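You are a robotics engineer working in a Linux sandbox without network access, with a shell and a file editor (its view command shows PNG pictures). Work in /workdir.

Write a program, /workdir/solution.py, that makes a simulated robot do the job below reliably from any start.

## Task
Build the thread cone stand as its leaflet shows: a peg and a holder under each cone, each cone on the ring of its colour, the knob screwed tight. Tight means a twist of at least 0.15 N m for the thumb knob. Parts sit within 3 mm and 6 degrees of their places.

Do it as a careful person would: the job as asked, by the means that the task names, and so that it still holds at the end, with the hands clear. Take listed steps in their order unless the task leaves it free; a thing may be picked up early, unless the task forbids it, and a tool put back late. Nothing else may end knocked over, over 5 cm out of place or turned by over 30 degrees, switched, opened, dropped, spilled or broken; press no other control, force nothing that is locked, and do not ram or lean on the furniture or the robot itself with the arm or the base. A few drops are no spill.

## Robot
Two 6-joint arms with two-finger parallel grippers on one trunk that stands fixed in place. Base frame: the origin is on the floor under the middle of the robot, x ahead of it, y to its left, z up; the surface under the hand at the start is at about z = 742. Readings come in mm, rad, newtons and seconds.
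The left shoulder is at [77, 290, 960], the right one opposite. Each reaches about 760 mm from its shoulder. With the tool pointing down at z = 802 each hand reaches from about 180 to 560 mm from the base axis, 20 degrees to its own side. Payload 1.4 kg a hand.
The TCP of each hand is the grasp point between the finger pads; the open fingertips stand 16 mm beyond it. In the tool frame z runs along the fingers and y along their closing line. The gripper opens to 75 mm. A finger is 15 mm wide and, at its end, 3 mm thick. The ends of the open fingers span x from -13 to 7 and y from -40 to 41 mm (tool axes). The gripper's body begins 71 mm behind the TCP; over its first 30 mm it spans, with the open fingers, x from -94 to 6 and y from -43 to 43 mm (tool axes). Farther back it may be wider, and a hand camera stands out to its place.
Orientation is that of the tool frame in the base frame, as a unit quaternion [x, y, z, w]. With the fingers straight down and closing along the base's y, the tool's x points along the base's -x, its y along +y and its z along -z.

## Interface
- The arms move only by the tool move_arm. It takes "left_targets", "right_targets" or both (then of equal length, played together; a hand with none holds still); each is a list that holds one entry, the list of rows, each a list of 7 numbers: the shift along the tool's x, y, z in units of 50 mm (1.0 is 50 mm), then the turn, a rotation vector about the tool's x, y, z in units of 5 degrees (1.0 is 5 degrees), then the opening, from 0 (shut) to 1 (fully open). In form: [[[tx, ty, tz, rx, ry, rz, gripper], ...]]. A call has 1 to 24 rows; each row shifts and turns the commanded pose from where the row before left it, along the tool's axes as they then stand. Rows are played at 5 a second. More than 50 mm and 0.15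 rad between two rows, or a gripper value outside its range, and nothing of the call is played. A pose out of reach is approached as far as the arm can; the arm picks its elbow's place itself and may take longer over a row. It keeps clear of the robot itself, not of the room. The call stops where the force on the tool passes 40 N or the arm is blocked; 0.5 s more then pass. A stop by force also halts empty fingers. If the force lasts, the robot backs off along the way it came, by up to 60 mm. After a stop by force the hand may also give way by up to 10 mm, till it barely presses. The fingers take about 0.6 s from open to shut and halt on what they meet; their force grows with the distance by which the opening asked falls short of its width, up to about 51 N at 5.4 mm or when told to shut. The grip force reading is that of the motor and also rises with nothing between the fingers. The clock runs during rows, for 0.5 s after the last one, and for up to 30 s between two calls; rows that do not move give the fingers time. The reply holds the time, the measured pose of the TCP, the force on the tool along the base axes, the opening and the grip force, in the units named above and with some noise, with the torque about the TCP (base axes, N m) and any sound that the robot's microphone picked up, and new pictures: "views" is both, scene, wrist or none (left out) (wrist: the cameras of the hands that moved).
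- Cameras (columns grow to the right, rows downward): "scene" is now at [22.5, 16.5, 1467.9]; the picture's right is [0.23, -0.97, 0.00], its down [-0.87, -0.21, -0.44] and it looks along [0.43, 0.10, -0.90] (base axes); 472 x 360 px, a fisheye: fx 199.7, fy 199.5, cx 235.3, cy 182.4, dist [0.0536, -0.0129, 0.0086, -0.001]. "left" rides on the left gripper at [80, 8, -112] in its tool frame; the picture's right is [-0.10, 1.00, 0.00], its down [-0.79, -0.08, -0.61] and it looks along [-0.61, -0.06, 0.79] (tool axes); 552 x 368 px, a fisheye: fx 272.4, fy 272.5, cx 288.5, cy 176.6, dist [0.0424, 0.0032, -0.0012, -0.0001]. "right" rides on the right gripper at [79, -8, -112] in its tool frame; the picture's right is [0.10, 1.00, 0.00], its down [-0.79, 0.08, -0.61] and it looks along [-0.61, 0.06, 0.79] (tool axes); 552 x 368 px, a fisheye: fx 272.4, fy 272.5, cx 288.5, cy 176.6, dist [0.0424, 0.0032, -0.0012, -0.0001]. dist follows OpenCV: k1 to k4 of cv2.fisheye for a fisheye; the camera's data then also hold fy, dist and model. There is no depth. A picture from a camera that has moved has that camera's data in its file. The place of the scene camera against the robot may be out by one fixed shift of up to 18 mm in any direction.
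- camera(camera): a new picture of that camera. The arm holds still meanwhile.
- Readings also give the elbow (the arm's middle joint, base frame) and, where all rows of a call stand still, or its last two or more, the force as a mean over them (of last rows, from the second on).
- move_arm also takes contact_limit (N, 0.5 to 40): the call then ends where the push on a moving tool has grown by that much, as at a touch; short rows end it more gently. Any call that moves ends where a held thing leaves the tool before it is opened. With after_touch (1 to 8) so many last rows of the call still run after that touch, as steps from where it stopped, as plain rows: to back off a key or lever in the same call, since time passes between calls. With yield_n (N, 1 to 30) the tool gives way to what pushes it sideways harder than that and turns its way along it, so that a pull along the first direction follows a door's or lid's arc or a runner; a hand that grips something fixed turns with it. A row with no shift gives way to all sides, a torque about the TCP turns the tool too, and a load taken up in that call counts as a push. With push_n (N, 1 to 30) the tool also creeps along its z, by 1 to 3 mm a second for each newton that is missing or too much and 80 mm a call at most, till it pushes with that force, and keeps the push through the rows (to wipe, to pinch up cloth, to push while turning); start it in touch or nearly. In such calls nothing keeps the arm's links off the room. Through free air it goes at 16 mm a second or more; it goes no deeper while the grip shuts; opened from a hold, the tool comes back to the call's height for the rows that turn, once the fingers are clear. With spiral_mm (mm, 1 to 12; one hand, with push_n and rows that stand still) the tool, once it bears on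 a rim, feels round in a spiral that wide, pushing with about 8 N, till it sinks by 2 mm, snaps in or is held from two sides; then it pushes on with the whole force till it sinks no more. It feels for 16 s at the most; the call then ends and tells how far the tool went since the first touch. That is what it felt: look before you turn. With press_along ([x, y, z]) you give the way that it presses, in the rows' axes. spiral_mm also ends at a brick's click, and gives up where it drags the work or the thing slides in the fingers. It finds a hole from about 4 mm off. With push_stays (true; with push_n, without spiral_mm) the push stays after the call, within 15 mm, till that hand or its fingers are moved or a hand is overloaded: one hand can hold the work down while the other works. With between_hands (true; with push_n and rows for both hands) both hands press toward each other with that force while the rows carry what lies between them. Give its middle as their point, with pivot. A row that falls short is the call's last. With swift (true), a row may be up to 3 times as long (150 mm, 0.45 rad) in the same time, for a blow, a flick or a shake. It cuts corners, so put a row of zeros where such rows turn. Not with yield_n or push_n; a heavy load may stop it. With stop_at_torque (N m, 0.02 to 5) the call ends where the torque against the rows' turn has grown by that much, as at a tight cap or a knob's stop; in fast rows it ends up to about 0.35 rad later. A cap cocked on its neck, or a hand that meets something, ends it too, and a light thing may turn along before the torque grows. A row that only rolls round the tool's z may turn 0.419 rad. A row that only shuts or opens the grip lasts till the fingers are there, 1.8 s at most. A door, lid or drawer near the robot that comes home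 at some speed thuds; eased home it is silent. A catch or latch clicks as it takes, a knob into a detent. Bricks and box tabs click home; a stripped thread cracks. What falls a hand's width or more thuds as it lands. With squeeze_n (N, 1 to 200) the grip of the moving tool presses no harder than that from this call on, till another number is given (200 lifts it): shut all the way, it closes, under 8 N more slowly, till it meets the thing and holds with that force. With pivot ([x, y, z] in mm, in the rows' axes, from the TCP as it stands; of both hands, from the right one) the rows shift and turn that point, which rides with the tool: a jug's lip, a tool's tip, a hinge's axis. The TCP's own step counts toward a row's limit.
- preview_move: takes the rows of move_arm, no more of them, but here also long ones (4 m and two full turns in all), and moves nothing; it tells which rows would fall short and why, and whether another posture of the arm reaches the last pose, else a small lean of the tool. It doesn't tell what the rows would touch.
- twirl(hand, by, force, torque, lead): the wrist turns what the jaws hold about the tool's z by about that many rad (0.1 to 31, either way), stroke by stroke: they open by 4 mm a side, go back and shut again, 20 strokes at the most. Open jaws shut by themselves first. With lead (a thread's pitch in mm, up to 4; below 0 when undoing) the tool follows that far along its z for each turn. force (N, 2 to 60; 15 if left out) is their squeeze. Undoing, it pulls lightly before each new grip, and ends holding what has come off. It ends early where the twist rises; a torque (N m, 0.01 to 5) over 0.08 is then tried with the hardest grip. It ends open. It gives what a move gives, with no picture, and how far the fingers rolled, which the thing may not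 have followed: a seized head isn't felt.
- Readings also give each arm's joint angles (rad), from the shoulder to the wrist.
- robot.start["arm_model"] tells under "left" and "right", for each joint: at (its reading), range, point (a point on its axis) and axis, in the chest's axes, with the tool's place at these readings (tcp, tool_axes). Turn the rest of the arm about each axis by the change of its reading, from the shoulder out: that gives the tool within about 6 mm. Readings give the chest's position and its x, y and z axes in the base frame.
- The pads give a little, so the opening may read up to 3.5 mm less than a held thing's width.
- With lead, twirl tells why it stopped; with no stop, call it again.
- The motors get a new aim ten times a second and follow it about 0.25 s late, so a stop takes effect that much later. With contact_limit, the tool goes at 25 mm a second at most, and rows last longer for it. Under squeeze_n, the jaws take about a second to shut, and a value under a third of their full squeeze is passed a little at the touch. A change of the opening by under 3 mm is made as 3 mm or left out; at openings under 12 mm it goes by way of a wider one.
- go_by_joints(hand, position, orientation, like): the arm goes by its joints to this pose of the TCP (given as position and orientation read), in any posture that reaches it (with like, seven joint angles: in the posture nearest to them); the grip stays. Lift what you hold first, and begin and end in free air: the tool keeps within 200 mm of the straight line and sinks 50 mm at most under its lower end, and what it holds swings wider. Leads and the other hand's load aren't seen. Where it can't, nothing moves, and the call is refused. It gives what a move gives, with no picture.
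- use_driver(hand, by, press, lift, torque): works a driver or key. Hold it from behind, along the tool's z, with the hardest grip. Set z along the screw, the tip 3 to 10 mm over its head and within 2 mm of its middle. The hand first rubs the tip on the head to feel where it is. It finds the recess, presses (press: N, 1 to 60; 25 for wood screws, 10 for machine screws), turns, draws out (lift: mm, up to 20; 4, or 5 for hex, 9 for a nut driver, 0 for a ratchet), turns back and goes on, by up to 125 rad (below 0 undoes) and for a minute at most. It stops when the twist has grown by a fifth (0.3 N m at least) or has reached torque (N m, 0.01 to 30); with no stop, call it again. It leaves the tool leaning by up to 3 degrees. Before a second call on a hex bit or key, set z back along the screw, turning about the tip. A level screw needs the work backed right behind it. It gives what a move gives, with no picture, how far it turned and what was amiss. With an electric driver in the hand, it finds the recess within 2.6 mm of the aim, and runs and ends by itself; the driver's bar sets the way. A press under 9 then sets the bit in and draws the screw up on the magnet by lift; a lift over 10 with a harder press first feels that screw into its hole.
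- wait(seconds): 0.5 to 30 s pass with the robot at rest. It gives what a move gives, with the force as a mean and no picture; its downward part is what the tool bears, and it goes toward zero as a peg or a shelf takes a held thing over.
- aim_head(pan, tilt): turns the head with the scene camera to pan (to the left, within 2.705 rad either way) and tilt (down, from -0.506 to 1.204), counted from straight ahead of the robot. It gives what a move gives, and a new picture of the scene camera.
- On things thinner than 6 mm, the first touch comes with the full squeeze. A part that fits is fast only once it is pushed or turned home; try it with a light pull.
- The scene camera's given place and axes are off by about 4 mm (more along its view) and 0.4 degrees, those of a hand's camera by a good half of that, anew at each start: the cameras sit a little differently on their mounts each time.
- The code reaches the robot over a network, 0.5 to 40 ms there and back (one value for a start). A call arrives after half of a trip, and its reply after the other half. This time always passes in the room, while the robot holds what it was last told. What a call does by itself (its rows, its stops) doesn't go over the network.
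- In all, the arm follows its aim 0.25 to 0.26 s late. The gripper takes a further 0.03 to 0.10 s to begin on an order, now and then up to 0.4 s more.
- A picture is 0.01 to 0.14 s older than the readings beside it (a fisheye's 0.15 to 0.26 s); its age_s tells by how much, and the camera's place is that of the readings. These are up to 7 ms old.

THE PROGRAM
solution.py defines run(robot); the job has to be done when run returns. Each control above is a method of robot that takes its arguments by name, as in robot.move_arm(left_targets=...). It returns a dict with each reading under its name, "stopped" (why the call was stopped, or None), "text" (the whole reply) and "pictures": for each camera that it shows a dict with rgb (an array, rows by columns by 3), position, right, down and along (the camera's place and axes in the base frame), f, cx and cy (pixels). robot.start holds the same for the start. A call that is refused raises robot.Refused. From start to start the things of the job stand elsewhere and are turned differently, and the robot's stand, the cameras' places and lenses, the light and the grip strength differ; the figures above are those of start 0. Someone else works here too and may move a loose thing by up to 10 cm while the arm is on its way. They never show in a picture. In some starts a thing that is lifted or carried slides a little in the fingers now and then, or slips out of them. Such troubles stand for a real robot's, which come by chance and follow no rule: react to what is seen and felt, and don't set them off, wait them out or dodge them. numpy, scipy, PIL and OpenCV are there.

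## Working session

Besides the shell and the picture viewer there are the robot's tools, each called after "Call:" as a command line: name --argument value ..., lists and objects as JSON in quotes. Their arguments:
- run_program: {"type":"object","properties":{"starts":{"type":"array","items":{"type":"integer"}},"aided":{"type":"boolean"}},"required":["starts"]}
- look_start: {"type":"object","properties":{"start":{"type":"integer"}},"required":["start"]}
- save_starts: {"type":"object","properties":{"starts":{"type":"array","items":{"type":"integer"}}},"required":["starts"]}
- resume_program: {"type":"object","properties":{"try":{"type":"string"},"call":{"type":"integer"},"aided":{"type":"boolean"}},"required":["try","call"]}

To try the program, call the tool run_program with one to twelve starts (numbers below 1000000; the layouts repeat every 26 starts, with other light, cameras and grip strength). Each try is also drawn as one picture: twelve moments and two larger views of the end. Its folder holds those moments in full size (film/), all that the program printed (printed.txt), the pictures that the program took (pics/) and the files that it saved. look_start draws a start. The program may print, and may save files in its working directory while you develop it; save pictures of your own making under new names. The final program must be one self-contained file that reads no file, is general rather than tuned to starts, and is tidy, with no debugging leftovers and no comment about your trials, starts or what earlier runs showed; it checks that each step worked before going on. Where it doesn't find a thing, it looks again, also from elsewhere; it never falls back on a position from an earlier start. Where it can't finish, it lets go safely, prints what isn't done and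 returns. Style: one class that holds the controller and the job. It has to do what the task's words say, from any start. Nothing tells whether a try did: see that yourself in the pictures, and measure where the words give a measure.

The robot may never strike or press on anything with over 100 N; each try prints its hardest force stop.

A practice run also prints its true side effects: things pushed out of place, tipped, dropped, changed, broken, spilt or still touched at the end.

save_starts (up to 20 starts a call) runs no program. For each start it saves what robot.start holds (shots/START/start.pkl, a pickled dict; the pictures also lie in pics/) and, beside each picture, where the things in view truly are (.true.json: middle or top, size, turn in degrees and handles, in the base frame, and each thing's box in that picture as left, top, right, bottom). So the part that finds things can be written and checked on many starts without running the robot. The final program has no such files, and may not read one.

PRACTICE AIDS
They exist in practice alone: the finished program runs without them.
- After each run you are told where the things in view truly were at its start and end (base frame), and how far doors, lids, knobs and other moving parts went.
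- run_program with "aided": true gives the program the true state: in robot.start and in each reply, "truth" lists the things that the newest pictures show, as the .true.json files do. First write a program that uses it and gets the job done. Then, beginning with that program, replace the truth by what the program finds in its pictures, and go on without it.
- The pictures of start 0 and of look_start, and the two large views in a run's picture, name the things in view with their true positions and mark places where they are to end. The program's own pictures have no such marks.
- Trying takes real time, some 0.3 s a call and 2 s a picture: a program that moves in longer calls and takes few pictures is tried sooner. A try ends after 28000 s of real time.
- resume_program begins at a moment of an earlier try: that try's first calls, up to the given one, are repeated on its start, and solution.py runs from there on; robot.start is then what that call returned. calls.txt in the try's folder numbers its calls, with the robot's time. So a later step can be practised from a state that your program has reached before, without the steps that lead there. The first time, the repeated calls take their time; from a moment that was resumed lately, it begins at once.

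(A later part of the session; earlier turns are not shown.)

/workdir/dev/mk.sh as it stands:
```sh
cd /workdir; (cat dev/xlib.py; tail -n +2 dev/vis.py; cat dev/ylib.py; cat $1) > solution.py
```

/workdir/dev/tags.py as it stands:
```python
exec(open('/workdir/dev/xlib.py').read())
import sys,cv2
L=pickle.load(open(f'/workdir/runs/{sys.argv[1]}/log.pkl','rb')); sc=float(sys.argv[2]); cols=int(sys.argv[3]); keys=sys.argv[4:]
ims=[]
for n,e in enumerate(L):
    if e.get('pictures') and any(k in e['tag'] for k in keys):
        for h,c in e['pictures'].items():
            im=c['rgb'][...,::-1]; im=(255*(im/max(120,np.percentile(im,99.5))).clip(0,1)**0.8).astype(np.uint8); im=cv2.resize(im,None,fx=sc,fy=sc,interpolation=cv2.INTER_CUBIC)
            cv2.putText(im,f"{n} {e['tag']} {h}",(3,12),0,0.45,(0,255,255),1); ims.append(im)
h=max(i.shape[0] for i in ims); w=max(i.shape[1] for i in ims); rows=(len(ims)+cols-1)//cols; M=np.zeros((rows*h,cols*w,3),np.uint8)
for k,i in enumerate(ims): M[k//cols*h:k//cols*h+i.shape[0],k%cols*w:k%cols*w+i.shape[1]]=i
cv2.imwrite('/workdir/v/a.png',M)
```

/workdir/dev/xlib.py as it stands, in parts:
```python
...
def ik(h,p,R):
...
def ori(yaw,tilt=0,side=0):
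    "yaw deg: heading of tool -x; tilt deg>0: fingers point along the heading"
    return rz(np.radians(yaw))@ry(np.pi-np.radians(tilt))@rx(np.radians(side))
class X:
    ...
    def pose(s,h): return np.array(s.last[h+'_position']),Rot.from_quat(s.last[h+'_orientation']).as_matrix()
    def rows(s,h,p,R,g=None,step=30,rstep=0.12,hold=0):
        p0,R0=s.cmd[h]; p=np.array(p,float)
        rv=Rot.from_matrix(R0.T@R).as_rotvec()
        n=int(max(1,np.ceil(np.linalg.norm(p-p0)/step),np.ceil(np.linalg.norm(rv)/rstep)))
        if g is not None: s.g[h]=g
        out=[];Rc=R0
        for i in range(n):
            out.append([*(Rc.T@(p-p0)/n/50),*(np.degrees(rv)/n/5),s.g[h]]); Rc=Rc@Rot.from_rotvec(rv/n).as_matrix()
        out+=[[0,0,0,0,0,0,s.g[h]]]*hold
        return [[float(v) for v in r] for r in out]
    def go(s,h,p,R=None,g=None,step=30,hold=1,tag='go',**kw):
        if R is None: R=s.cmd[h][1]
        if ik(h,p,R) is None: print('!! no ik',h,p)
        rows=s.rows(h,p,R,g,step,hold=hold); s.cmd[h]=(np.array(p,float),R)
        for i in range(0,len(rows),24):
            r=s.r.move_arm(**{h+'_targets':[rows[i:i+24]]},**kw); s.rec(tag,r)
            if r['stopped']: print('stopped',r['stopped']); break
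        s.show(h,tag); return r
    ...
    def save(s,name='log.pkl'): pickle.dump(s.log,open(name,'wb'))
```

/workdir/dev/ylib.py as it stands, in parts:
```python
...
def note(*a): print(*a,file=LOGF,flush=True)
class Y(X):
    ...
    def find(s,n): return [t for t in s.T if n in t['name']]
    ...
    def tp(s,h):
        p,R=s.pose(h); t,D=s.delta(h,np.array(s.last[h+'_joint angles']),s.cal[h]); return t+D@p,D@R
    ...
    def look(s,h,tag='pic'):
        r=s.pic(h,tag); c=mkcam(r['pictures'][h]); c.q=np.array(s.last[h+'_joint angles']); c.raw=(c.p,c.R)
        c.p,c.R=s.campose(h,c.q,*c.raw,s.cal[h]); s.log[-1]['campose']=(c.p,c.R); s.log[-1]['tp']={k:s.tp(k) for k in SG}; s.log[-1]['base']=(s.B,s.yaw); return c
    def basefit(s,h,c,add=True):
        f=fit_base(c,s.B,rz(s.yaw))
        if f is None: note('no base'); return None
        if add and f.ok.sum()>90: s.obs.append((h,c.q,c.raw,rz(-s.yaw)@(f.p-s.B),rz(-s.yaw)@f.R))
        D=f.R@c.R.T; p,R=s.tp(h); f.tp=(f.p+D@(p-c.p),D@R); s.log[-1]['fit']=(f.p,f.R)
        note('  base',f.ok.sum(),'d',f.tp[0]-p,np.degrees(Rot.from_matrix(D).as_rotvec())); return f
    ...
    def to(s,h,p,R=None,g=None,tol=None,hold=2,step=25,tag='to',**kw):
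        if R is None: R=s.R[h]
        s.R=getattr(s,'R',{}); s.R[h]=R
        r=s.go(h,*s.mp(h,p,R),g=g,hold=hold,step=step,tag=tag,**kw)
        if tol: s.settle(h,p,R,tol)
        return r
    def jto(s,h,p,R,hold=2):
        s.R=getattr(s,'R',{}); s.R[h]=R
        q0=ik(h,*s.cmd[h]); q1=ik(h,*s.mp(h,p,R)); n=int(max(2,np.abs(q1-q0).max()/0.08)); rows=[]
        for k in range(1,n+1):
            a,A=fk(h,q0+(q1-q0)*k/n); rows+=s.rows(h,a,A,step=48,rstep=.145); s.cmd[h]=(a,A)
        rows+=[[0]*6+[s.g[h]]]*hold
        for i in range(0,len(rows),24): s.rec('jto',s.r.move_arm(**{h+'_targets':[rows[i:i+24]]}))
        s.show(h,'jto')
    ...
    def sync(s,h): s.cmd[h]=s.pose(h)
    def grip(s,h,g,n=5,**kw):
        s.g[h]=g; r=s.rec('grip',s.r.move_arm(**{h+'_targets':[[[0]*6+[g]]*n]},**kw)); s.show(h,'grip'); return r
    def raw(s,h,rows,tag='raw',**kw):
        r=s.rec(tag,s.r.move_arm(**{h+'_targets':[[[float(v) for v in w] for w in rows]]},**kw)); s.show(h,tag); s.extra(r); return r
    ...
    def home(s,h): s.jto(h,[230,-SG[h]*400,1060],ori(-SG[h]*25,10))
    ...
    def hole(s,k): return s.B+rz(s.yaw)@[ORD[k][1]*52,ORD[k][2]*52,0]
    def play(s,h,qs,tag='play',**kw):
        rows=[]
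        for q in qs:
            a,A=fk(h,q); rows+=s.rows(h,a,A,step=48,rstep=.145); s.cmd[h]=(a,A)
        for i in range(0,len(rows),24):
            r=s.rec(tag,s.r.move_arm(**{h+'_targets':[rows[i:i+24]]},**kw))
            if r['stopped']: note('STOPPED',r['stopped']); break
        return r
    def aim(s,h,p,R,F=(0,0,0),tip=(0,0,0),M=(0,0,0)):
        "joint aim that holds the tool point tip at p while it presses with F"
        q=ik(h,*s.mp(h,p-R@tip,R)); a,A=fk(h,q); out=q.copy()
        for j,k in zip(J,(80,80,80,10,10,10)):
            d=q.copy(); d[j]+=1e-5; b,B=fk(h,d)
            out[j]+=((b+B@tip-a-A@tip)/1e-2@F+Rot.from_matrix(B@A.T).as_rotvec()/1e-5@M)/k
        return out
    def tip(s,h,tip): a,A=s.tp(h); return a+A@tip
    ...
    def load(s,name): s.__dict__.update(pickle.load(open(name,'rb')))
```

View /workdir/v/a.png

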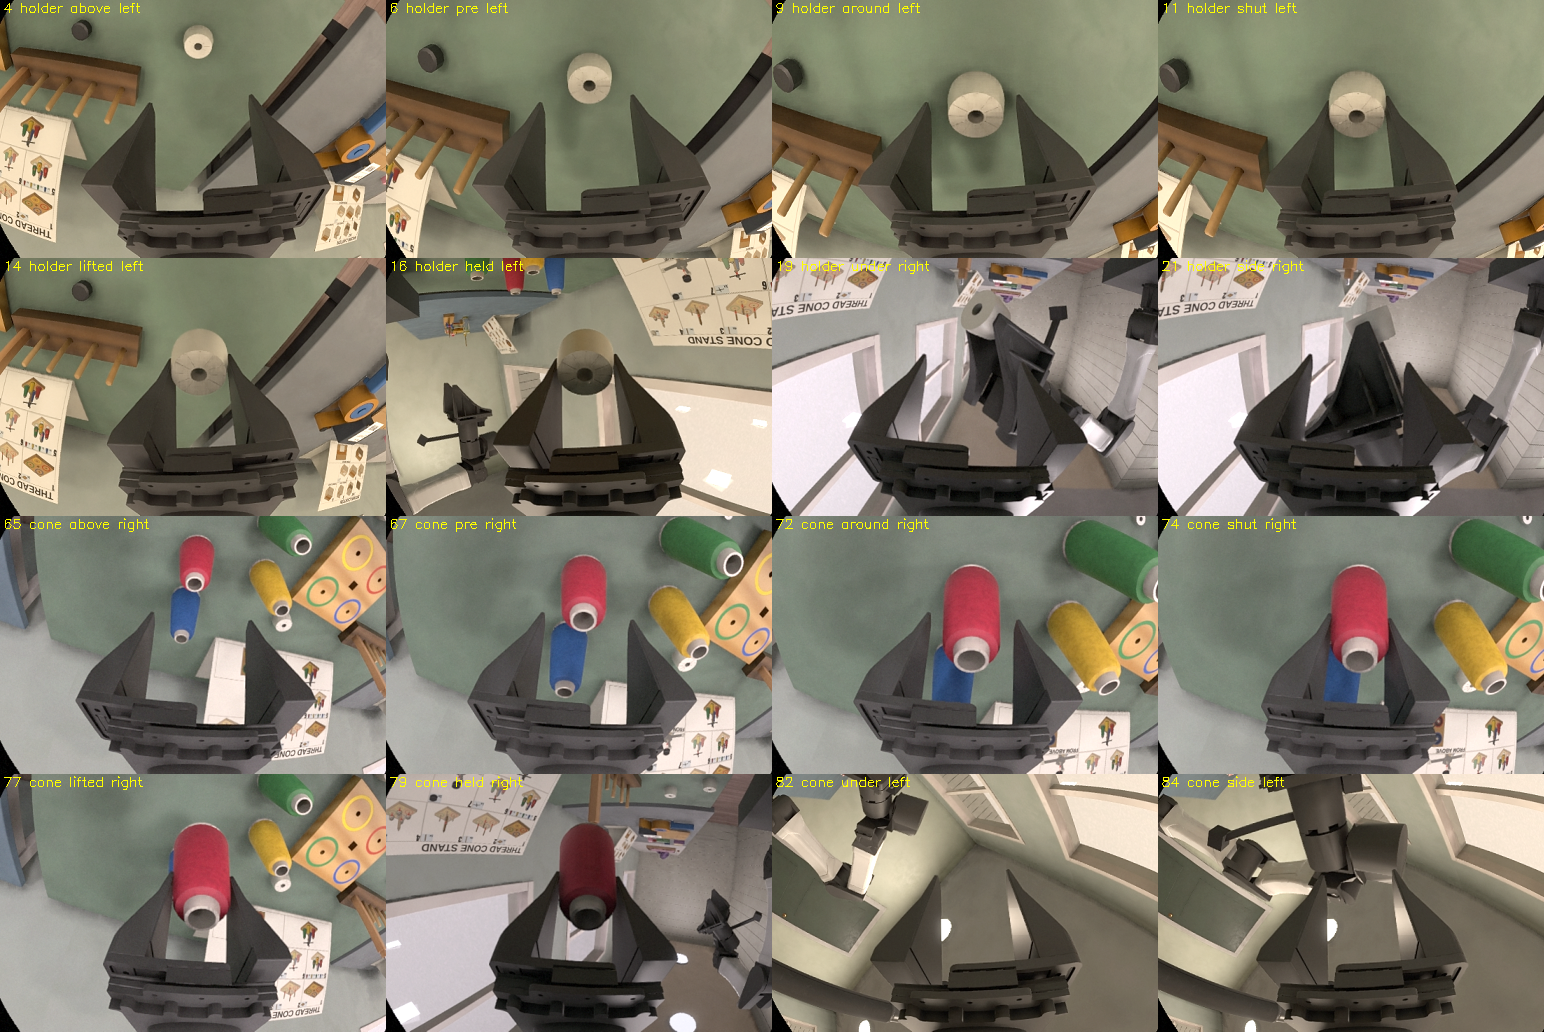

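```bash
cd /workdir; cat dev/x6.py; head -60 runs/009_start11/notes.txt | cut -c1-220; head -70 runs/009_start11/calls.txt | cut -c1-150
```

```text
def run(robot):
    x=Y(robot)
    try:
        x.cal,x.B,x.yaw=pickle.load(open('/workdir/runs/007_start11/cal.pkl','rb'))
        x.home('left'); x.home('right')
        h='left'
        t=sorted(x.find('peg'),key=lambda t:-t['centre'][1])[0]; P=np.array([*t['centre'][:2],t['foot_top_z'][1]-22.])
        R=ori(0,0)
        x.jto(h,P+[-60,0,140],ori(0,20)); x.to(h,P+[0,0,50],R,g=0.45)
        x.to(h,P,R,tol=0.8)
        x.grip(h,0); a,A=x.tp(h); tip=A.T@(P+[0,0,-73]-a); note('tip',tip)
        x.to(h,P+[0,0,50],R,step=10)
        x.jto(h,[380,200,1000],ori(-10,20)); x.jto(h,[330,30,1000],ori(-45,20))
        H=x.hole(2); R=ori(-45,0)
        x.to(h,H+[0,0,73+30],R); x.to(h,H+[0,0,73+6],R); f=x.basefit(h,x.look(h)); H=H-(f.tp[0]-x.tp(h)[0]); x.H=H; x.tp0=tip; x.dump()
        Z=np.array([0,0,1.]); rng=np.random.default_rng(0)
        for N,rad in ((1.5,5),(3,8)):
          for k,off in enumerate((0,0,1.5,1.5,1.5,1.5,3,3,3,3)):
            o=off*np.array([np.cos(k*np.pi/2+.5),np.sin(k*np.pi/2+.5),0]); G=H+o
            x.play(h,[x.aim(h,G+Z*z,R,tip=tip) for z in (6,4,3)]+[x.aim(h,G+Z*z,R,-Z*n,tip) for z,n in ((2,0),(1,0),(0,0),(0,N/2),(0,N),(0,N))]); a=x.tip(h,tip)-H; b=a
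            if a[2]>-2:
                x.play(h,[x.aim(h,G+rad*(i+4)/27*np.array([np.cos(i*np.pi/3),np.sin(i*np.pi/3),0]),R,-Z*N,tip) for i in range(24)]); b=x.tip(h,tip)-H
            note(N,rad,'off',o,'touch',a,'after',b)
            if k in (2,6): x.look(h)
            x.play(h,[x.aim(h,H+Z*z,R,tip=tip) for z in (0,5,9)])
    finally:
        x.save()
jto left t 1.8 n 2 true [ 230.98  398.62 1056.7 ] F [-0.3, -0.3, 0.0] T [-0.02, 0.01, -0.02] gap 75.1 0.2 None
jto right t 4.3 n 3 true [ 231.   -401.05 1059.18] F [-0.1, 0.1, 0.5] T [0.0, -0.01, -0.03] gap 75.1 0.0 None
jto left t 6.6 n 4 true [418.77 348.52 959.51] F [-0.2, -0.7, 0.9] T [0.01, 0.03, -0.03] gap 75.1 0.1 None
to left t 8.6 n 5 true [479.56 349.6  869.  ] F [-4.7, -0.4, 0.5] T [0.02, -0.05, -0.02] gap 33.3 0.0 None
to left t 10.1 n 6 true [478.5  349.74 822.22] F [0.9, -0.1, 1.0] T [-0.03, 0.01, 0.01] gap 33.3 0.0 None
   settle [ 0.5  -0.74 -3.22] [0.17 0.43 0.09]
   fix left t 11.1 n 7 true [477.8  348.67 817.14] F [-2.0, -0.4, 0.4] T [0.0, 0.0, -0.01] gap 33.3 0.0 None
   settle [1.2  0.33 1.86] [ 0.04 -0.36  0.1 ]
   fix left t 12.0 n 8 true [479.6  350.16 819.03] F [-7.8, -0.4, 0.1] T [0.0, -0.03, 0.06] gap 33.3 0.0 None
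   settle [-0.6  -1.16 -0.03] [-0.18 -0.14 -0.02]
   fix left t 13.0 n 9 true [480.01 348.67 817.02] F [0.8, 1.4, 0.4] T [-0.04, -0.03, -0.02] gap 33.3 0.2 None
   settle [-1.01  0.33  1.98] [-0.07 -0.02 -0.25]
   fix left t 13.9 n 10 true [479.29 349.17 817.13] F [0.9, 0.8, 0.1] T [0.02, 0.01, 0.0] gap 33.3 0.0 None
   settle [-0.29 -0.17  1.87] [-0.07 -0.25 -0.02]
grip left t 15.6 n 11 true [478.69 349.27 817.64] F [-1.4, -0.2, 0.7] T [-0.02, 0.01, -0.03] gap 8.5 54.0 None
tip [-0.75 -0.36 71.64]
to left t 17.6 n 12 true [477.85 349.49 865.04] F [0.8, 0.7, -0.1] T [0.04, -0.02, 0.0] gap 8.5 54.2 None
jto left t 20.3 n 13 true [380.1  201.54 997.36] F [1.0, 0.1, 0.5] T [0.01, 0.03, -0.03] gap 8.5 54.2 None
jto left t 22.3 n 14 true [ 328.45   32.06 1000.76] F [-1.6, 0.5, -0.9] T [-0.03, -0.03, 0.0] gap 8.5 54.1 None
to left t 24.4 n 15 true [316.76  63.93 871.26] F [-0.7, 0.8, -0.6] T [0.0, 0.0, 0.01] gap 8.5 54.1 None
to left t 25.5 n 16 true [318.15  63.94 845.98] F [0.1, -0.7, 0.6] T [0.02, 0.02, 0.01] gap 8.5 53.8 None
  base 142 d [ 0.31 -0.65  0.21] [-0.14 -0.09  0.01]
1.5 5 off [0. 0. 0.] touch [-0.51 -0.75 -0.18] after [-0.29 -0.67 -0.06]
1.5 5 off [-0.  0.  0.] touch [ 0.14 -0.1   0.02] after [-0.31 -0.27  0.14]
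1.5 5 off [-1.32 -0.72  0.  ] touch [-0.38 -0.19  0.13] after [-1.24 -0.64 -0.16]
1.5 5 off [ 0.72 -1.32  0.  ] touch [ 0.98 -0.37  0.13] after [ 0.66 -1.08 -0.17]
1.5 5 off [1.32 0.72 0.  ] touch [1.76 1.15 0.13] after [ 1.24  0.23 -0.17]
1.5 5 off [-0.72  1.32  0.  ] touch [-0.89  3.17  0.15] after [-1.44  2.16 -0.14]
1.5 5 off [-2.63 -1.44  0.  ] touch [-2.09  0.91 -0.06] after [-2.93 -0.12  0.05]
1.5 5 off [ 1.44 -2.63  0.  ] touch [ 1.59 -1.48  0.02] after [ 0.76 -2.59 -2.27]
1.5 5 off [2.63 1.44 0.  ] touch [2.15 0.96 0.03] after [ 1.55  0.27 -0.27]
1.5 5 off [-1.44  2.63  0.  ] touch [-3.49  4.29  0.06] after [-3.74  3.75 -0.13]
3 8 off [0. 0. 0.] touch [-0.11  1.76 -0.46] after [-0.36  1.26 -0.44]
3 8 off [-0.  0.  0.] touch [-0.16  1.51 -0.16] after [ 0.09  1.56 -0.44]
3 8 off [-1.32 -0.72  0.  ] touch [-1.17  2.46 -0.05] after [-0.76  2.26 -0.23]
3 8 off [ 0.72 -1.32  0.  ] touch [ 0.65  1.38 -0.17] after [ 0.31  0.48 -0.44]
3 8 off [1.32 0.72 0.  ] touch [ 0.77  2.67 -0.16] after [ 1.2   2.33 -0.35]
3 8 off [-0.72  1.32  0.  ] touch [-2.1   4.62  0.05] after [-2.58  3.77 -0.52]
3 8 off [-2.63 -1.44  0.  ] touch [-1.72  2.1  -0.17] after [-1.55  2.33 -0.64]
3 8 off [ 1.44 -2.63  0.  ] touch [ 0.93  0.72 -0.27] after [ 0.8   0.04 -0.36]
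3 8 off [2.63 1.44 0.  ] touch [ 2.37  4.91 -0.16] after [ 2.39  5.1  -0.53]
3 8 off [-1.44  2.63  0.  ] touch [-0.89  7.29 -0.35] after [-0.5   7.62  0.1 ]
1 1.8 s move_arm
2 4.3 s move_arm
3 6.6 s move_arm
4 8.6 s move_arm
5 10.1 s move_arm
6 11.1 s move_arm
7 12.0 s move_arm
8 13.0 s move_arm
9 13.9 s move_arm
10 15.6 s move_arm
11 17.6 s move_arm
12 20.3 s move_arm
13 22.3 s move_arm
14 24.4 s move_arm
15 25.5 s move_arm
16 25.6 s camera
17 28.1 s move_arm
18 33.4 s move_arm
19 34.6 s move_arm
20 36.9 s move_arm
21 42.3 s move_arm
22 43.4 s move_arm
23 45.8 s move_arm
24 51.1 s move_arm
25 51.1 s camera
26 52.3 s move_arm
27 54.7 s move_arm
28 60.0 s move_arm
29 61.2 s move_arm
30 63.5 s move_arm
31 68.9 s move_arm
32 70.0 s move_arm
33 72.4 s move_arm
34 77.8 s move_arm
35 78.9 s move_arm
36 81.3 s move_arm
37 86.6 s move_arm
38 86.6 s camera
39 87.8 s move_arm
40 90.1 s move_arm
41 95.5 s move_arm
42 96.7 s move_arm
43 99.0 s move_arm
44 104.3 s move_arm
45 105.5 s move_arm
46 107.8 s move_arm
47 113.2 s move_arm
48 114.3 s move_arm
49 116.7 s move_arm
50 122.0 s move_arm
51 123.2 s move_arm
52 125.5 s move_arm
53 130.9 s move_arm
54 132.0 s move_arm
55 134.4 s move_arm
56 139.8 s move_arm
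57 139.8 s camera
58 140.9 s move_arm
59 143.3 s move_arm
60 148.7 s move_arm
61 149.8 s move_arm
62 152.2 s move_arm
63 157.5 s move_arm
64 158.7 s move_arm
65 161.0 s move_arm
66 166.4 s move_arm
67 167.5 s move_arm
68 169.9 s move_arm
69 175.2 s move_arm
70 175.2 s camera
```

```bash
cd /workdir; python dev/tags.py 009_start11 1.0 3 ''; python -c "
import cv2
im=cv2.imread('v/a.png'); print(im.shape); cv2.imwrite('v/a.png',im[368:368*3])"
```

```text
(1104, 1656, 3)
```

View /workdir/v/a.png

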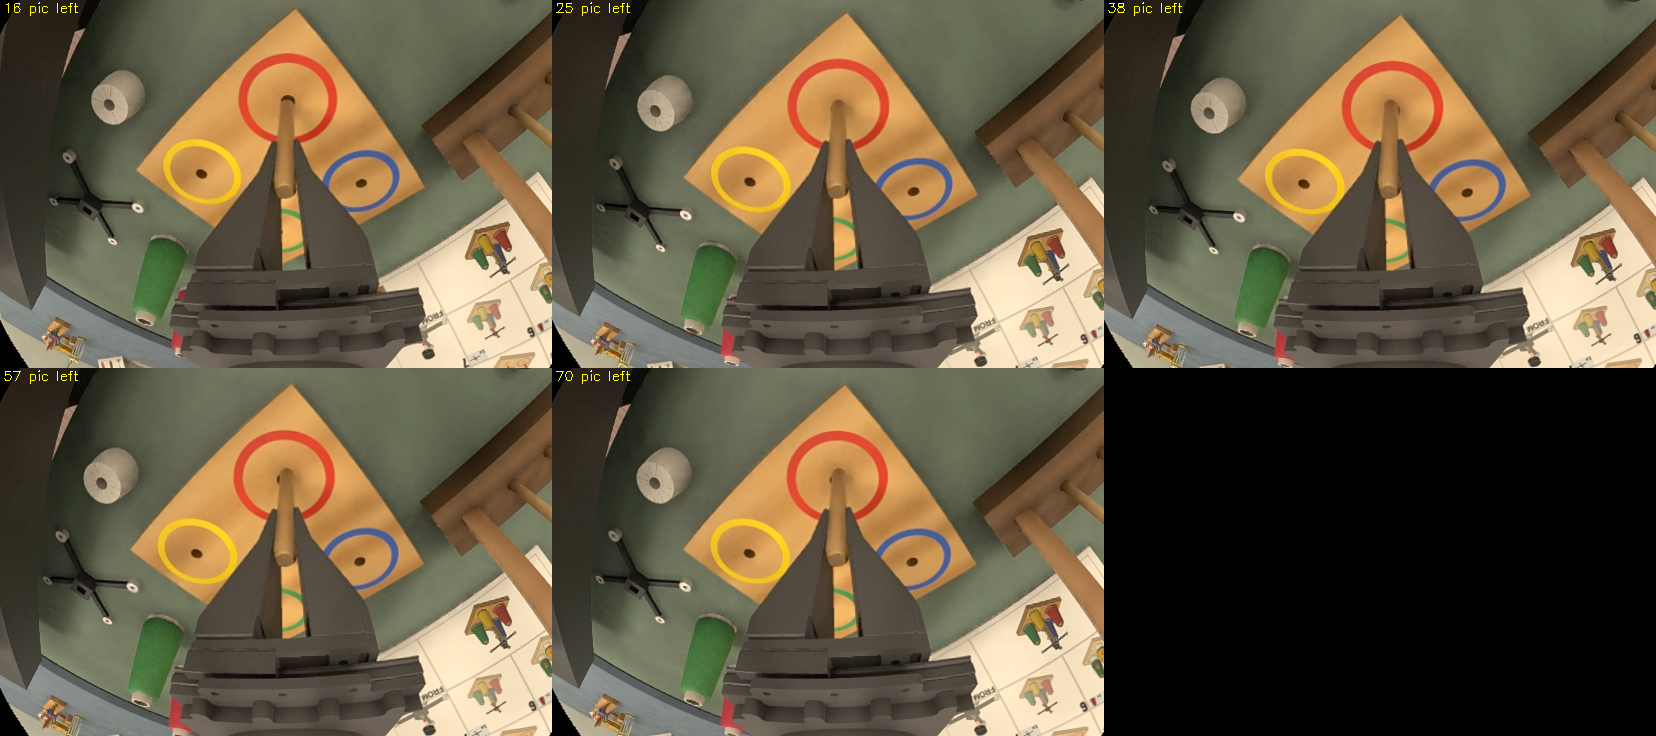

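```bash
cd /workdir; cat > dev/t.py <<'E'
exec(open('/workdir/dev/xlib.py').read())
L=pickle.load(open('/workdir/runs/009_start11/log.pkl','rb'))
h='left'
for n,e in enumerate(L):
    if n>12 and e['tag']!='pic':
        p=np.array(e[h+'_position']); R=Rot.from_quat(e[h+'_orientation']).as_matrix(); pc,Rc=e['cmd'][h]
        qc=ik(h,pc,Rc); q=np.array(e[h+'_joint angles'])
        if pc[2]>844 or n<20: print(n,e['tag'],pc,p-pc,np.degrees(Rot.from_matrix(R@Rc.T).as_rotvec()),np.degrees(q-qc)[[0,1,3,4,5,6]],e[h+'_ft_force'])
print(L[18]['text'])
E
python dev/t.py
```

```text
13 jto [ 330.34   28.03 1002.24] [-1.54  2.07  0.76] [-0.06 -0.25  0.24] [-0.04 -0.82  0.86 -0.35  0.1   0.06] [-1.6, 0.5, -0.9]
14 to [319.6   61.61 870.58] [-1.8  -0.11  2.12] [-0.09 -0.15 -0.1 ] [ 0.16 -0.64  0.4  -0.01 -0.01  0.09] [-0.7, 0.8, -0.6]
15 to [319.7   61.51 846.56] [-0.4  -0.11  0.84] [-0.09 -0.15 -0.1 ] [ 0.11 -0.25  0.2  -0.09 -0.01 -0.03] [0.1, -0.7, 0.6]
17 play [318.73  63.3  835.99] [-0.23 -0.9   2.81] [-0.34 -0.27 -0.09] [ 0.09 -0.59  0.17  0.06 -0.07 -0.04] [-1.7, 0.2, 1.7]
18 play [321.2   58.98 835.94] [-2.    2.82  2.96] [ 0.2   0.12 -0.05] [-0.01 -0.7   0.41  0.61  0.1  -0.03] [-2.5, 0.9, 1.7]
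19 play [319.11  62.96 847.98] [-1.51  1.24 -4.08] [0.7  0.51 0.05] [ 0.09  0.84 -0.1   0.21  0.1  -0.04] [0.3, -0.7, -1.4]
22 play [319.11  62.96 847.98] [-2.01  1.94 -4.98] [ 0.7   0.51 -0.06] [ 0.09  0.61  0.3  -0.02  0.1  -0.04] [1.2, -0.1, -1.3]
26 play [319.11  62.96 847.98] [-1.81  1.84 -4.28] [ 0.76  0.36 -0.05] [ 0.09  0.61  0.19 -0.02  0.33  0.07] [-2.8, 3.1, 0.5]
29 play [319.11  62.96 847.98] [-1.31  2.44 -4.48] [ 0.76  0.36 -0.05] [-0.03  0.55  0.3  -0.08  0.33 -0.04] [0.1, -0.1, -1.3]
32 play [319.11  62.96 847.98] [-1.41  2.14 -4.78] [ 0.81  0.47 -0.05] [-0.03  0.73  0.19 -0.02  0.22 -0.04] [0.5, 0.2, -0.6]
35 play [319.11  62.96 847.98] [-2.11  3.44 -4.28] [ 0.96  0.52 -0.05] [-0.03  0.55  0.53 -0.02  0.39 -0.04] [0.0, -0.9, -1.3]
39 play [319.11  62.96 847.98] [-2.01  2.74 -4.18] [ 0.81  0.47 -0.05] [ 0.09  0.44  0.42 -0.02  0.33 -0.04] [0.1, -1.1, -0.8]
42 play [319.11  62.96 847.98] [-2.81  1.24 -6.68] [ 0.75  0.62 -0.06] [ 0.2   0.95  0.42 -0.31  0.22  0.18] [-0.2, -0.5, -1.4]
45 play [319.11  62.96 847.98] [-2.21  3.14 -4.18] [ 0.7   0.51 -0.06] [-0.03  0.44  0.59 -0.08  0.1  -0.16] [0.1, 0.1, -1.5]
48 play [319.11  62.96 847.98] [-2.41  2.84 -5.48] [0.87 0.32 0.05] [ 0.09  0.55  0.59 -0.31  0.39  0.07] [0.2, -0.1, -0.3]
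51 play [319.11  62.96 847.98] [-2.11  3.14 -4.58] [ 0.68 -0.11 -0.1 ] [ 0.09  0.04  1.22 -0.82  0.62  0.07] [0.4, -0.6, -0.9]
54 play [319.11  62.96 847.98] [-2.31  3.24 -4.68] [ 1.14  0.07 -0.2 ] [ 0.2   0.32  0.7  -0.31  0.73  0.07] [-0.3, 0.9, -1.4]
58 play [319.11  62.96 847.98] [-2.31  2.94 -3.98] [ 0.77  0.1  -0.1 ] [ 0.2   0.15  0.82 -0.42  0.5   0.07] [5.6, -4.6, -0.9]
61 play [319.11  62.96 847.98] [-2.81  3.14 -4.68] [ 1.03  0.12 -0.05] [ 0.26  0.32  0.82 -0.31  0.73  0.24] [-0.1, -0.5, -0.6]
64 play [319.11  62.96 847.98] [-1.71  3.74 -5.58] [ 0.83 -0.05 -0.1 ] [-0.03  0.15  1.22 -0.82  0.62 -0.04] [0.2, -0.7, -1.4]
67 play [319.11  62.96 847.98] [-2.41  3.94 -4.08] [ 0.92  0.16 -0.1 ] [-0.03  0.04  0.99 -0.31  0.5  -0.16] [-0.6, 0.3, -1.4]
71 play [319.11  62.96 847.98] [-2.61  4.24 -5.38] [ 0.82  0.21 -0.05] [-0.03  0.15  1.22 -0.59  0.39  0.07] [-0.5, 0.5, -2.0]
74 play [319.11  62.96 847.98] [-2.31  4.24 -3.98] [0.71 0.26 0.05] [-0.08  0.04  1.22 -0.48  0.39 -0.04] [0.3, -0.6, -2.0]
77 play [319.11  62.96 847.98] [-1.71  5.74 -3.98] [0.98 0.01 0.05] [-0.2  -0.08  1.22 -0.42  0.73 -0.04] [1.2, -0.4, -1.6]
80 play [319.11  62.96 847.98] [-1.71  6.14 -4.28] [ 0.92  0.16 -0.1 ] [-0.2  -0.08  1.39 -0.48  0.62 -0.33] [0.0, -0.7, -0.4]
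clock: 33.4
left_position: [319.2, 61.8, 838.9]
left_orientation: [0.4, 0.917, -0.005, 0.0]
left_ft_force: [-2.5, 0.9, 1.7]
left_torque: [0.03, 0.0, 0.01]
left_finger_gap: 8.5
left_grip_force: 53.7
left_joint angles: [0.749, 0.579, 0.0, 1.646, 0.915, 1.562, -0.073]
left_elbow: [180.9, 188.0, 1180.9]
right_position: [231.0, -398.1, 1060.1]
right_orientation: [0.229, 0.969, -0.01, 0.089]
right_ft_force: [0.2, 0.7, -0.1]
right_torque: [-0.01, 0.01, -0.01]
right_finger_gap: 75.1
right_grip_force: 0.0
right_joint angles: [-0.534, -0.223, 0.0, 1.682, 1.506, 1.538, -0.066]
right_elbow: [27.1, -280.0, 1217.0]
left joints allow a turn about the tool's z of: [1.92, -2.094]
chest position: [0.0, -0.2, 960.0]
chest axes: [[1.0, 0.0, 0.0], [0.0, 1.0, 0.0], [0.0, 0.0, 1.0]]
head pan, tilt: [0.291, 0.855]
```

```bash
cd /workdir; cat > dev/x8.py <<'E'
def run(robot):
    x=Y(robot)
    try:
        x.cal,x.B,x.yaw=pickle.load(open('/workdir/runs/007_start11/cal.pkl','rb'))
        h='left'; x.jto(h,[380,250,1020],ori(0,10))
        note(robot.preview_move(left_targets=[[[0,0,0,0,0,0,1]]]))
        note(robot.preview_move(left_targets=[[[-8,0,0,0,0,0,1],[8,0,0,0,0,0,1],[4,0,0,0,0,0,1],[0,0,0,0,0,20,1]]]))
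        def rep(tag):
            p,R=x.pose(h); pc,Rc=x.cmd[h]; note(tag,'err',p-pc,np.degrees(Rot.from_matrix(R@Rc.T).as_rotvec()),'p',p)
        def ref(tag):
            pc,Rc=x.cmd[h]; x.go(h,pc+[10,10,20],Rc,hold=0); x.go(h,pc,Rc,hold=2); rep(tag)
        ref('a'); ref('a')
        for i in range(3): x.raw(h,[[0,0.004,0,0,0,0,1]]*24)
        ref('small y 14.4')
        for i in range(3): x.raw(h,[[0,0,0,0,0,0.004,1]]*24)
        ref('small rz 1.44')
        for i in range(2): x.raw(h,[[0,0.0104,0,0,0,0,1],[0,-0.01,0,0,0,0,1]]*12)
        ref('y 0.48')
        for i in range(2): x.raw(h,[[0,0.014,0,0,0,0,1],[0,-0.01,0,0,0,0,1]]*12)
        ref('y 4.8')
        G,R=x.tp(h); tip=np.array([0,0,70.]); G=G+R@tip; Z=np.array([0,0,1.]); c0=x.cmd[h]
        for k in range(3):
            for j in range(2): x.play(h,[x.aim(h,G+8*(i+4)/27*np.array([np.cos(i*np.pi/3),np.sin(i*np.pi/3),0]),R,-Z*3,tip) for i in range(24)])
            x.go(h,*c0); ref('circles')
    finally:
        x.save()
E
sh dev/mk.sh dev/x8.py
```

```text
(no output)
```

Call:
run_program --starts '[11]' --aided true

```text
start 11: the program ran to its end; ended at 108 s after 40 calls; force stops 0; side effects: none; picture: runs/011_start11/film.png
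truly, at the start (base frame, mm): cone stand base middle [361.0, 4.0, 753.0], turned -100.0 degrees; spool peg middle [479.0, 349.0, 793.0], turned -93.0 degrees; cone holder middle [199.0, -25.0, 754.0], turned -135.0 degrees; red thread cone middle [414.0, -310.0, 797.0], turned -95.0 degrees; spool peg middle [477.0, 299.0, 793.0], turned -93.0 degrees; cone holder middle [378.0, 456.0, 754.0], turned 133.0 degrees; yellow thread cone middle [419.0, -182.0, 797.0], turned -81.0 degrees; spool peg middle [475.0, 249.0, 793.0], turned -93.0 degrees; cone holder middle [508.0, -90.0, 754.0], turned -33.0 degrees; green thread cone middle [326.0, -207.0, 797.0], turned -96.0 degrees; spool peg middle [473.0, 199.0, 793.0], turned -93.0 degrees; cone holder middle [253.0, 391.0, 754.0], turned -140.0 degrees; blue thread cone middle [516.0, -307.0, 797.0], turned -15.0 degrees; square mast middle [470.0, 149.0, 852.0], turned -93.0 degrees; thread guide cross middle [205.0, -199.0, 749.0], turned -7.0 degrees; thumb knob middle [388.0, 278.0, 749.0], turned 45.0 degrees
truly, at the end (base frame, mm): cone stand base middle [361.0, 4.0, 753.0], turned -100.0 degrees; spool peg middle [479.0, 349.0, 793.0], turned -93.0 degrees; cone holder middle [199.0, -25.0, 754.0], turned -135.0 degrees; red thread cone middle [414.0, -310.0, 797.0], turned -95.0 degrees; spool peg middle [477.0, 299.0, 793.0], turned -93.0 degrees; cone holder middle [378.0, 456.0, 754.0], turned 133.0 degrees; yellow thread cone middle [419.0, -182.0, 797.0], turned -81.0 degrees; spool peg middle [475.0, 249.0, 793.0], turned -93.0 degrees; cone holder middle [508.0, -90.0, 754.0], turned -33.0 degrees; green thread cone middle [326.0, -207.0, 797.0], turned -96.0 degrees; spool peg middle [473.0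, 199.0, 793.0], turned -93.0 degrees; cone holder middle [253.0, 391.0, 754.0], turned -140.0 degrees; blue thread cone middle [516.0, -307.0, 797.0], turned -15.0 degrees; square mast middle [470.0, 149.0, 852.0], turned -93.0 degrees; thread guide cross middle [205.0, -199.0, 749.0], turned -7.0 degrees; thumb knob middle [388.0, 278.0, 749.0], turned 45.0 degrees
```

```bash
cd /workdir; grep -v "^go\|^raw\|^  " runs/011_start11/notes.txt | cut -c1-900
```

```text
jto left t 2.2 n 2 true [ 380.23  251.31 1018.27] F [-2.9, 0.3, -1.1] T [-0.05, 0.0, -0.02] gap 75.1 0.2 None
{'stopped': None, 'text': 'every row is in reach', 'every row is in reach': '', 'truth': [{'name': 'cone stand base', 'centre': [361.0, 4.0, 753.0], 'size': [200.0, 200.0, 26.0], 'yaw': -100.0, 'tilt': 0, 'foot_top_z': [740.0, 766.0]}, {'name': 'spool peg', 'centre': [479.0, 349.0, 793.0], 'size': [10.0, 10.0, 95.0], 'yaw': -93.0, 'tilt': 0, 'foot_top_z': [746.0, 841.0]}, {'name': 'cone holder', 'centre': [199.0, -25.0, 754.0], 'size': [43.0, 43.0, 28.0], 'yaw': -135.0, 'tilt': 0, 'foot_top_z': [740.0, 768.0]}, {'name': 'red thread cone', 'centre': [414.0, -310.0, 797.0], 'size': [58.0, 58.0, 114.0], 'yaw': -95.0, 'tilt': 0, 'foot_top_z': [740.0, 854.0]}, {'name': 'spool peg', 'centre': [477.0, 299.0, 793.0], 'size': [10.0, 10.0, 95.0], 'yaw': -93.0, 'tilt': 0, 'foot_top_z': [746.0, 841.0]}, {'name': 'cone holder', 'centre': [378.0, 456.0, 754.0], 'size': [43.0, 43.0, 28.0], 'yaw': 133.0
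{'stopped': None, 'text': 'left hand would fall short: row 1, 2 (row 1: joint 4 at its end (1 is at the shoulder); short by 327.0 mm and 0.0 rad; another posture of the arm reaches the last pose)', 'left hand would fall short': 'row 1, 2 (row 1: joint 4 at its end (1 is at the shoulder); short by 327.0 mm and 0.0 rad; another posture of the arm reaches the last pose)', 'truth': [{'name': 'cone stand base', 'centre': [361.0, 4.0, 753.0], 'size': [200.0, 200.0, 26.0], 'yaw': -100.0, 'tilt': 0, 'foot_top_z': [740.0, 766.0]}, {'name': 'spool peg', 'centre': [479.0, 349.0, 793.0], 'size': [10.0, 10.0, 95.0], 'yaw': -93.0, 'tilt': 0, 'foot_top_z': [746.0, 841.0]}, {'name': 'cone holder', 'centre': [199.0, -25.0, 754.0], 'size': [43.0, 43.0, 28.0], 'yaw': -135.0, 'tilt': 0, 'foot_top_z': [740.0, 768.0]}, {'name': 'red thread cone', 'centre': [414.0, -310.0, 797.0], 'size': [58.0, 58.0, 114.0], 
a err [ 0.65  0.81 -3.52] [ 0.2   0.23 -0.16] p [ 381.8  249.6 1018.2]
a err [ 0.75 -0.09 -2.22] [ 0.2   0.23 -0.16] p [ 381.9  248.7 1019.5]
small y 14.4 err [ 2.95 16.71 -0.72] [ 0.2   0.34 -0.16] p [ 384.1  265.5 1021. ]
small rz 1.44 err [ 0.85 14.01 -2.02] [ 0.45  0.21 -1.63] p [ 382.   262.8 1019.7]
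y 0.48 err [ 1.15 14.91 -0.82] [ 0.45  0.09 -1.63] p [ 382.3  263.7 1020.9]
y 4.8 err [ 0.85 20.41 -1.22] [ 0.45  0.21 -1.63] p [ 382.   269.2 1020.5]
circles err [ 1.55 18.71 -1.92] [ 0.33  0.21 -1.53] p [ 382.7  267.5 1019.8]
circles err [ 1.75 21.11 -1.62] [ 0.44  0.56 -1.4 ] p [ 382.9  269.9 1020.1]
circles err [ 2.15 18.71 -1.92] [ 0.34  0.32 -1.64] p [ 383.3  267.5 1019.8]
```

```bash
cd /workdir; python - <<'E'
s=open('dev/xlib.py').read()
old=s[s.index("    def rows("):s.index("    def go(")]
new='''    def rows(s,h,p,R,g=None,step=30,rstep=0.12,hold=0):
        p0,R0=s.cmd[h]; p=np.array(p,float)
        rv=Rot.from_matrix(R0.T@R).as_rotvec()
        n=int(max(1,np.ceil(np.linalg.norm(p-p0)/step),np.ceil(np.linalg.norm(rv)/rstep)))
        if g is not None: s.g[h]=g
        out=[];Rc=R0;pc=p0
        for i in range(1,n+1):
            a=np.round(Rc.T@(p0+(p-p0)*i/n-pc)/50,3); w=np.round(np.degrees(Rot.from_matrix(Rc.T@R0@Rot.from_rotvec(rv*i/n).as_matrix()).as_rotvec())/5,3)
            out.append([*a,*w,s.g[h]]); pc=pc+Rc@a*50; Rc=Rc@Rot.from_rotvec(np.radians(w*5)).as_matrix()
        s.cmd[h]=(pc,Rc)
        out+=[[0,0,0,0,0,0,s.g[h]]]*hold
        return [[float(v) for v in r] for r in out]
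'''
s=s.replace(old,new).replace("hold=hold); s.cmd[h]=(np.array(p,float),R)","hold=hold)")
s=s.replace("if r['stopped']: print('stopped',r['stopped']); break","if r['stopped']: print('stopped',r['stopped']); s.cmd[h]=s.pose(h); break")
open('dev/xlib.py','w').write(s)
s=open('dev/ylib.py').read()
s=s.replace("rstep=.145); s.cmd[h]=(a,A)","rstep=.145)").replace("note('STOPPED',r['stopped']); break","note('STOPPED',r['stopped']); s.sync(h); break")
open('dev/ylib.py','w').write(s)
E
cat > dev/x9.py <<'E'
def run(robot):
    x=Y(robot)
    try:
        x.cal,x.B,x.yaw=pickle.load(open('/workdir/runs/007_start11/cal.pkl','rb'))
        x.home('left'); x.home('right')
        h='left'
        t=sorted(x.find('peg'),key=lambda t:-t['centre'][1])[0]; P=np.array([*t['centre'][:2],t['foot_top_z'][1]-22.])
        R=ori(0,0)
        x.jto(h,P+[-60,0,140],ori(0,20)); x.to(h,P+[0,0,50],R,g=0.45)
        x.to(h,P,R,tol=0.8)
        x.grip(h,0); a,A=x.tp(h); tip=A.T@(P+[0,0,-73]-a); note('tip',tip)
        x.to(h,P+[0,0,50],R,step=10)
        x.jto(h,[380,200,1000],ori(-10,20)); x.look(h); x.jto(h,[330,30,1000],ori(-45,20))
        H=x.hole(2); R=ori(-45,0)
        x.to(h,H+[0,0,73+30],R); x.to(h,H+[0,0,73+6],R); f=x.basefit(h,x.look(h)); H=H-(f.tp[0]-x.tp(h)[0])
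        Z=np.array([0,0,1.]); TH=np.radians(12)
        for di,d in enumerate((R[:,0],-R[:,0],R[:,1],-R[:,1])):
          for o in ((0,0),(2,0),(-2,0),(0,2),(0,-2)):
            o=np.array([*o,0.]); G=H+o
            def A(z,th,s,N,L): # s: place of the foot's middle along d
                return x.aim(h,G+Z*z+d*s,Rot.from_rotvec(np.cross(Z,d)*th).as_matrix()@R,-Z*N+d*L,tip)
            out=[]
            x.play(h,[A(12,TH/2,-2,0,0),A(12,TH,-4,0,0),A(8,TH,-4,0,0),A(4,TH,-4,0,0),A(1,TH,-4,0,0),A(0,TH,-4,1.5,0),A(0,TH,-4,3,0),A(0,TH,-4,3,0)]); out.append(x.tip(h,tip)-H)
            x.play(h,[A(0,TH,-2,3,1),A(0,TH,0,3,1.7),A(0,TH,1,3,2.4),A(0,TH,2,3,3),A(0,TH,2,3,3)]); out.append(x.tip(h,tip)-H)
            x.play(h,[A(-1-k/2,TH*(1-k/6),2*(1-k/6),4,3*(1-k/7)) for k in range(1,7)]+[A(-8,0,0,4,0)]*2); out.append(x.tip(h,tip)-H)
            note(di,d,'off',o,*out,'IN' if out[-1][2]<-4 else '')
            if di==0 and o[0]==0 and o[1]==0: x.look(h)
            G=x.tip(h,tip); G[2]=H[2]
            x.play(h,[x.aim(h,G+Z*z,R,tip=tip) for z in (out[-1][2],0,7,14)])
        x.basefit(h,x.look(h))
    finally:
        x.save()
E
sh dev/mk.sh dev/x9.py
```

```text
(no output)
```

Call:
run_program --starts '[11]' --aided true

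```text
start 11: the program ran to its end; ended at 168 s after 97 calls; force stops 0; side effects: cs peg0 is still touched; picture: runs/012_start11/film.png
truly, at the start (base frame, mm): cone stand base middle [361.0, 4.0, 753.0], turned -100.0 degrees; spool peg middle [479.0, 349.0, 793.0], turned -93.0 degrees; cone holder middle [199.0, -25.0, 754.0], turned -135.0 degrees; red thread cone middle [414.0, -310.0, 797.0], turned -95.0 degrees; spool peg middle [477.0, 299.0, 793.0], turned -93.0 degrees; cone holder middle [378.0, 456.0, 754.0], turned 133.0 degrees; yellow thread cone middle [419.0, -182.0, 797.0], turned -81.0 degrees; spool peg middle [475.0, 249.0, 793.0], turned -93.0 degrees; cone holder middle [508.0, -90.0, 754.0], turned -33.0 degrees; green thread cone middle [326.0, -207.0, 797.0], turned -96.0 degrees; spool peg middle [473.0, 199.0, 793.0], turned -93.0 degrees; cone holder middle [253.0, 391.0, 754.0], turned -140.0 degrees; blue thread cone middle [516.0, -307.0, 797.0], turned -15.0 degrees; square mast middle [470.0, 149.0, 852.0], turned -93.0 degrees; thread guide cross middle [205.0, -199.0, 749.0], turned -7.0 degrees; thumb knob middle [388.0, 278.0, 749.0], turned 45.0 degrees
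truly, at the end (base frame, mm): cone stand base middle [349.0, 9.0, 758.0], turned -101.0 degrees; spool peg middle [308.0, 70.0, 815.0], turned -144.0 degrees; cone holder middle [199.0, -25.0, 754.0], turned -135.0 degrees; red thread cone middle [414.0, -310.0, 797.0], turned -95.0 degrees; spool peg middle [477.0, 299.0, 793.0], turned -93.0 degrees; yellow thread cone middle [419.0, -182.0, 797.0], turned -81.0 degrees; spool peg middle [475.0, 249.0, 793.0], turned -93.0 degrees; cone holder middle [508.0, -90.0, 754.0], turned -33.0 degrees; green thread cone middle [326.0, -207.0, 797.0], turned -96.0 degrees; spool peg middle [473.0, 199.0, 793.0], turned -93.0 degrees; blue thread cone middle [516.0, -307.0, 797.0], turned -15.0 degrees; square mast middle [470.0, 149.0, 852.0], turned -93.0 degrees; thread guide cross middle [205.0, -199.0, 749.0], turned -7.0 degrees; thumb knob middle [388.0, 278.0, 749.0], turned 45.0 degrees; peg holder middle [475.0, 246.0, 753.0], turned -93.0 degrees; cone stand leaflet middle [708.0, -5.0, 872.0], turned -91.0 degrees
```

```bash
cd /workdir; tail -28 runs/012_start11/notes.txt | cut -c1-220
```

```text
tip [-0.13 -0.44 71.54]
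to left t 15.9 n 10 true [477.65 349.79 863.84] F [0.2, -0.1, -1.1] T [0.03, 0.0, 0.0] gap 8.5 54.1 None
jto left t 18.6 n 11 true [379.81 199.35 999.35] F [1.3, -0.2, 0.6] T [-0.01, 0.03, -0.02] gap 8.5 53.9 None
jto left t 20.6 n 13 true [ 328.97   28.46 1000.55] F [-1.2, 1.3, -1.6] T [-0.02, 0.0, -0.01] gap 8.5 54.5 None
to left t 22.8 n 14 true [318.25  63.75 869.76] F [0.4, 0.9, 0.2] T [-0.02, 0.01, 0.04] gap 8.5 53.9 None
to left t 23.9 n 15 true [317.75  64.63 845.48] F [-0.2, -0.3, 0.2] T [0.0, -0.01, 0.02] gap 8.5 53.9 None
  base 141 d [ 0.64 -0.73  0.3 ] [-0.11 -0.11  0.02]
0 [-0.71  0.71 -0.  ] off [0. 0. 0.] [ 1.46 -2.33 -1.5 ] [-2.9   0.73 -2.4 ] [-1.87 -0.46 -4.18] IN
0 [-0.71  0.71 -0.  ] off [2. 0. 0.] [-0.49  0.77 -3.61] [-2.63  3.22 -4.17] [-1.48  1.21 -4.65] IN
0 [-0.71  0.71 -0.  ] off [-2.  0.  0.] [-2.44 -0.07 -3.85] [-5.25  2.85 -4.62] [-4.69  1.71 -4.85] IN
0 [-0.71  0.71 -0.  ] off [0. 2. 0.] [-3.18  2.88 -4.19] [-5.94  5.24 -4.72] [-5.32  3.81 -4.71] IN
0 [-0.71  0.71 -0.  ] off [ 0. -2.  0.] [-5.08  3.14 -4.32] [-7.51  5.33 -4.63] [-6.2   3.38 -4.61] IN
1 [ 0.71 -0.71  0.  ] off [0. 0. 0.] [-5.54  5.4  -1.92] [-3.47  2.88 -2.42] [-2.6   3.43 -5.14] IN
1 [ 0.71 -0.71  0.  ] off [2. 0. 0.] [-3.66  4.18 -2.49] [-1.89  2.15 -3.11] [-1.48  2.5  -5.23] IN
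1 [ 0.71 -0.71  0.  ] off [-2.  0.  0.] [-5.22  2.31 -2.9 ] [-2.23  1.18 -3.76] [-3.35  0.76 -5.36] IN
1 [ 0.71 -0.71  0.  ] off [0. 2. 0.] [-3.35  2.96 -3.22] [-1.23  2.02 -4.12] [-1.62  1.72 -5.46] IN
1 [ 0.71 -0.71  0.  ] off [ 0. -2.  0.] [-4.35  1.41 -2.89] [-2.59 -0.77 -4.13] [-2.18 -0.63 -5.46] IN
2 [0.71 0.71 0.  ] off [0. 0. 0.] [-3.66 -0.68 -4.3 ] [-0.4   2.22 -4.8 ] [-2.61 -0.4  -5.47] IN
2 [0.71 0.71 0.  ] off [2. 0. 0.] [-3.4   0.19 -4.53] [ 0.21  4.44 -4.85] [-1.53  1.42 -5.85] IN
2 [0.71 0.71 0.  ] off [-2.  0.  0.] [-6.92 -0.5  -4.6 ] [-2.26  4.51 -4.75] [-4.3   1.38 -6.44] IN
2 [0.71 0.71 0.  ] off [0. 2. 0.] [-6.51  7.17 -5.3 ] [-2.25 12.79 -5.45] [-4.19  9.62 -6.06] IN
2 [0.71 0.71 0.  ] off [ 0. -2.  0.] [-11.9    5.3   -4.76] [-6.82 10.91 -4.91] [-8.61  7.75 -5.8 ] IN
3 [-0.71 -0.71 -0.  ] off [0. 0. 0.] [-7.28  9.12 -3.91] [-11.98   3.76  -4.35] [-10.5    6.25  -5.83] IN
3 [-0.71 -0.71 -0.  ] off [2. 0. 0.] [-6.72  7.72 -3.87] [-9.97  4.66 -4.16] [-8.42  6.23 -5.63] IN
3 [-0.71 -0.71 -0.  ] off [-2.  0.  0.] [-8.88  6.38 -4.25] [-11.48   3.77  -4.22] [-9.96  5.28 -5.94] IN
3 [-0.71 -0.71 -0.  ] off [0. 2. 0.] [-6.22  7.71 -4.04] [-9.21  4.39 -4.24] [-7.36  6.93 -5.75] IN
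3 [-0.71 -0.71 -0.  ] off [ 0. -2.  0.] [-7.92  6.22 -4.04] [-11.6    1.95  -4.24] [-9.72  4.45 -5.91] IN
  base 138 d [10.84 -4.01 -8.82] [-1.86 -1.39  1.48]
```

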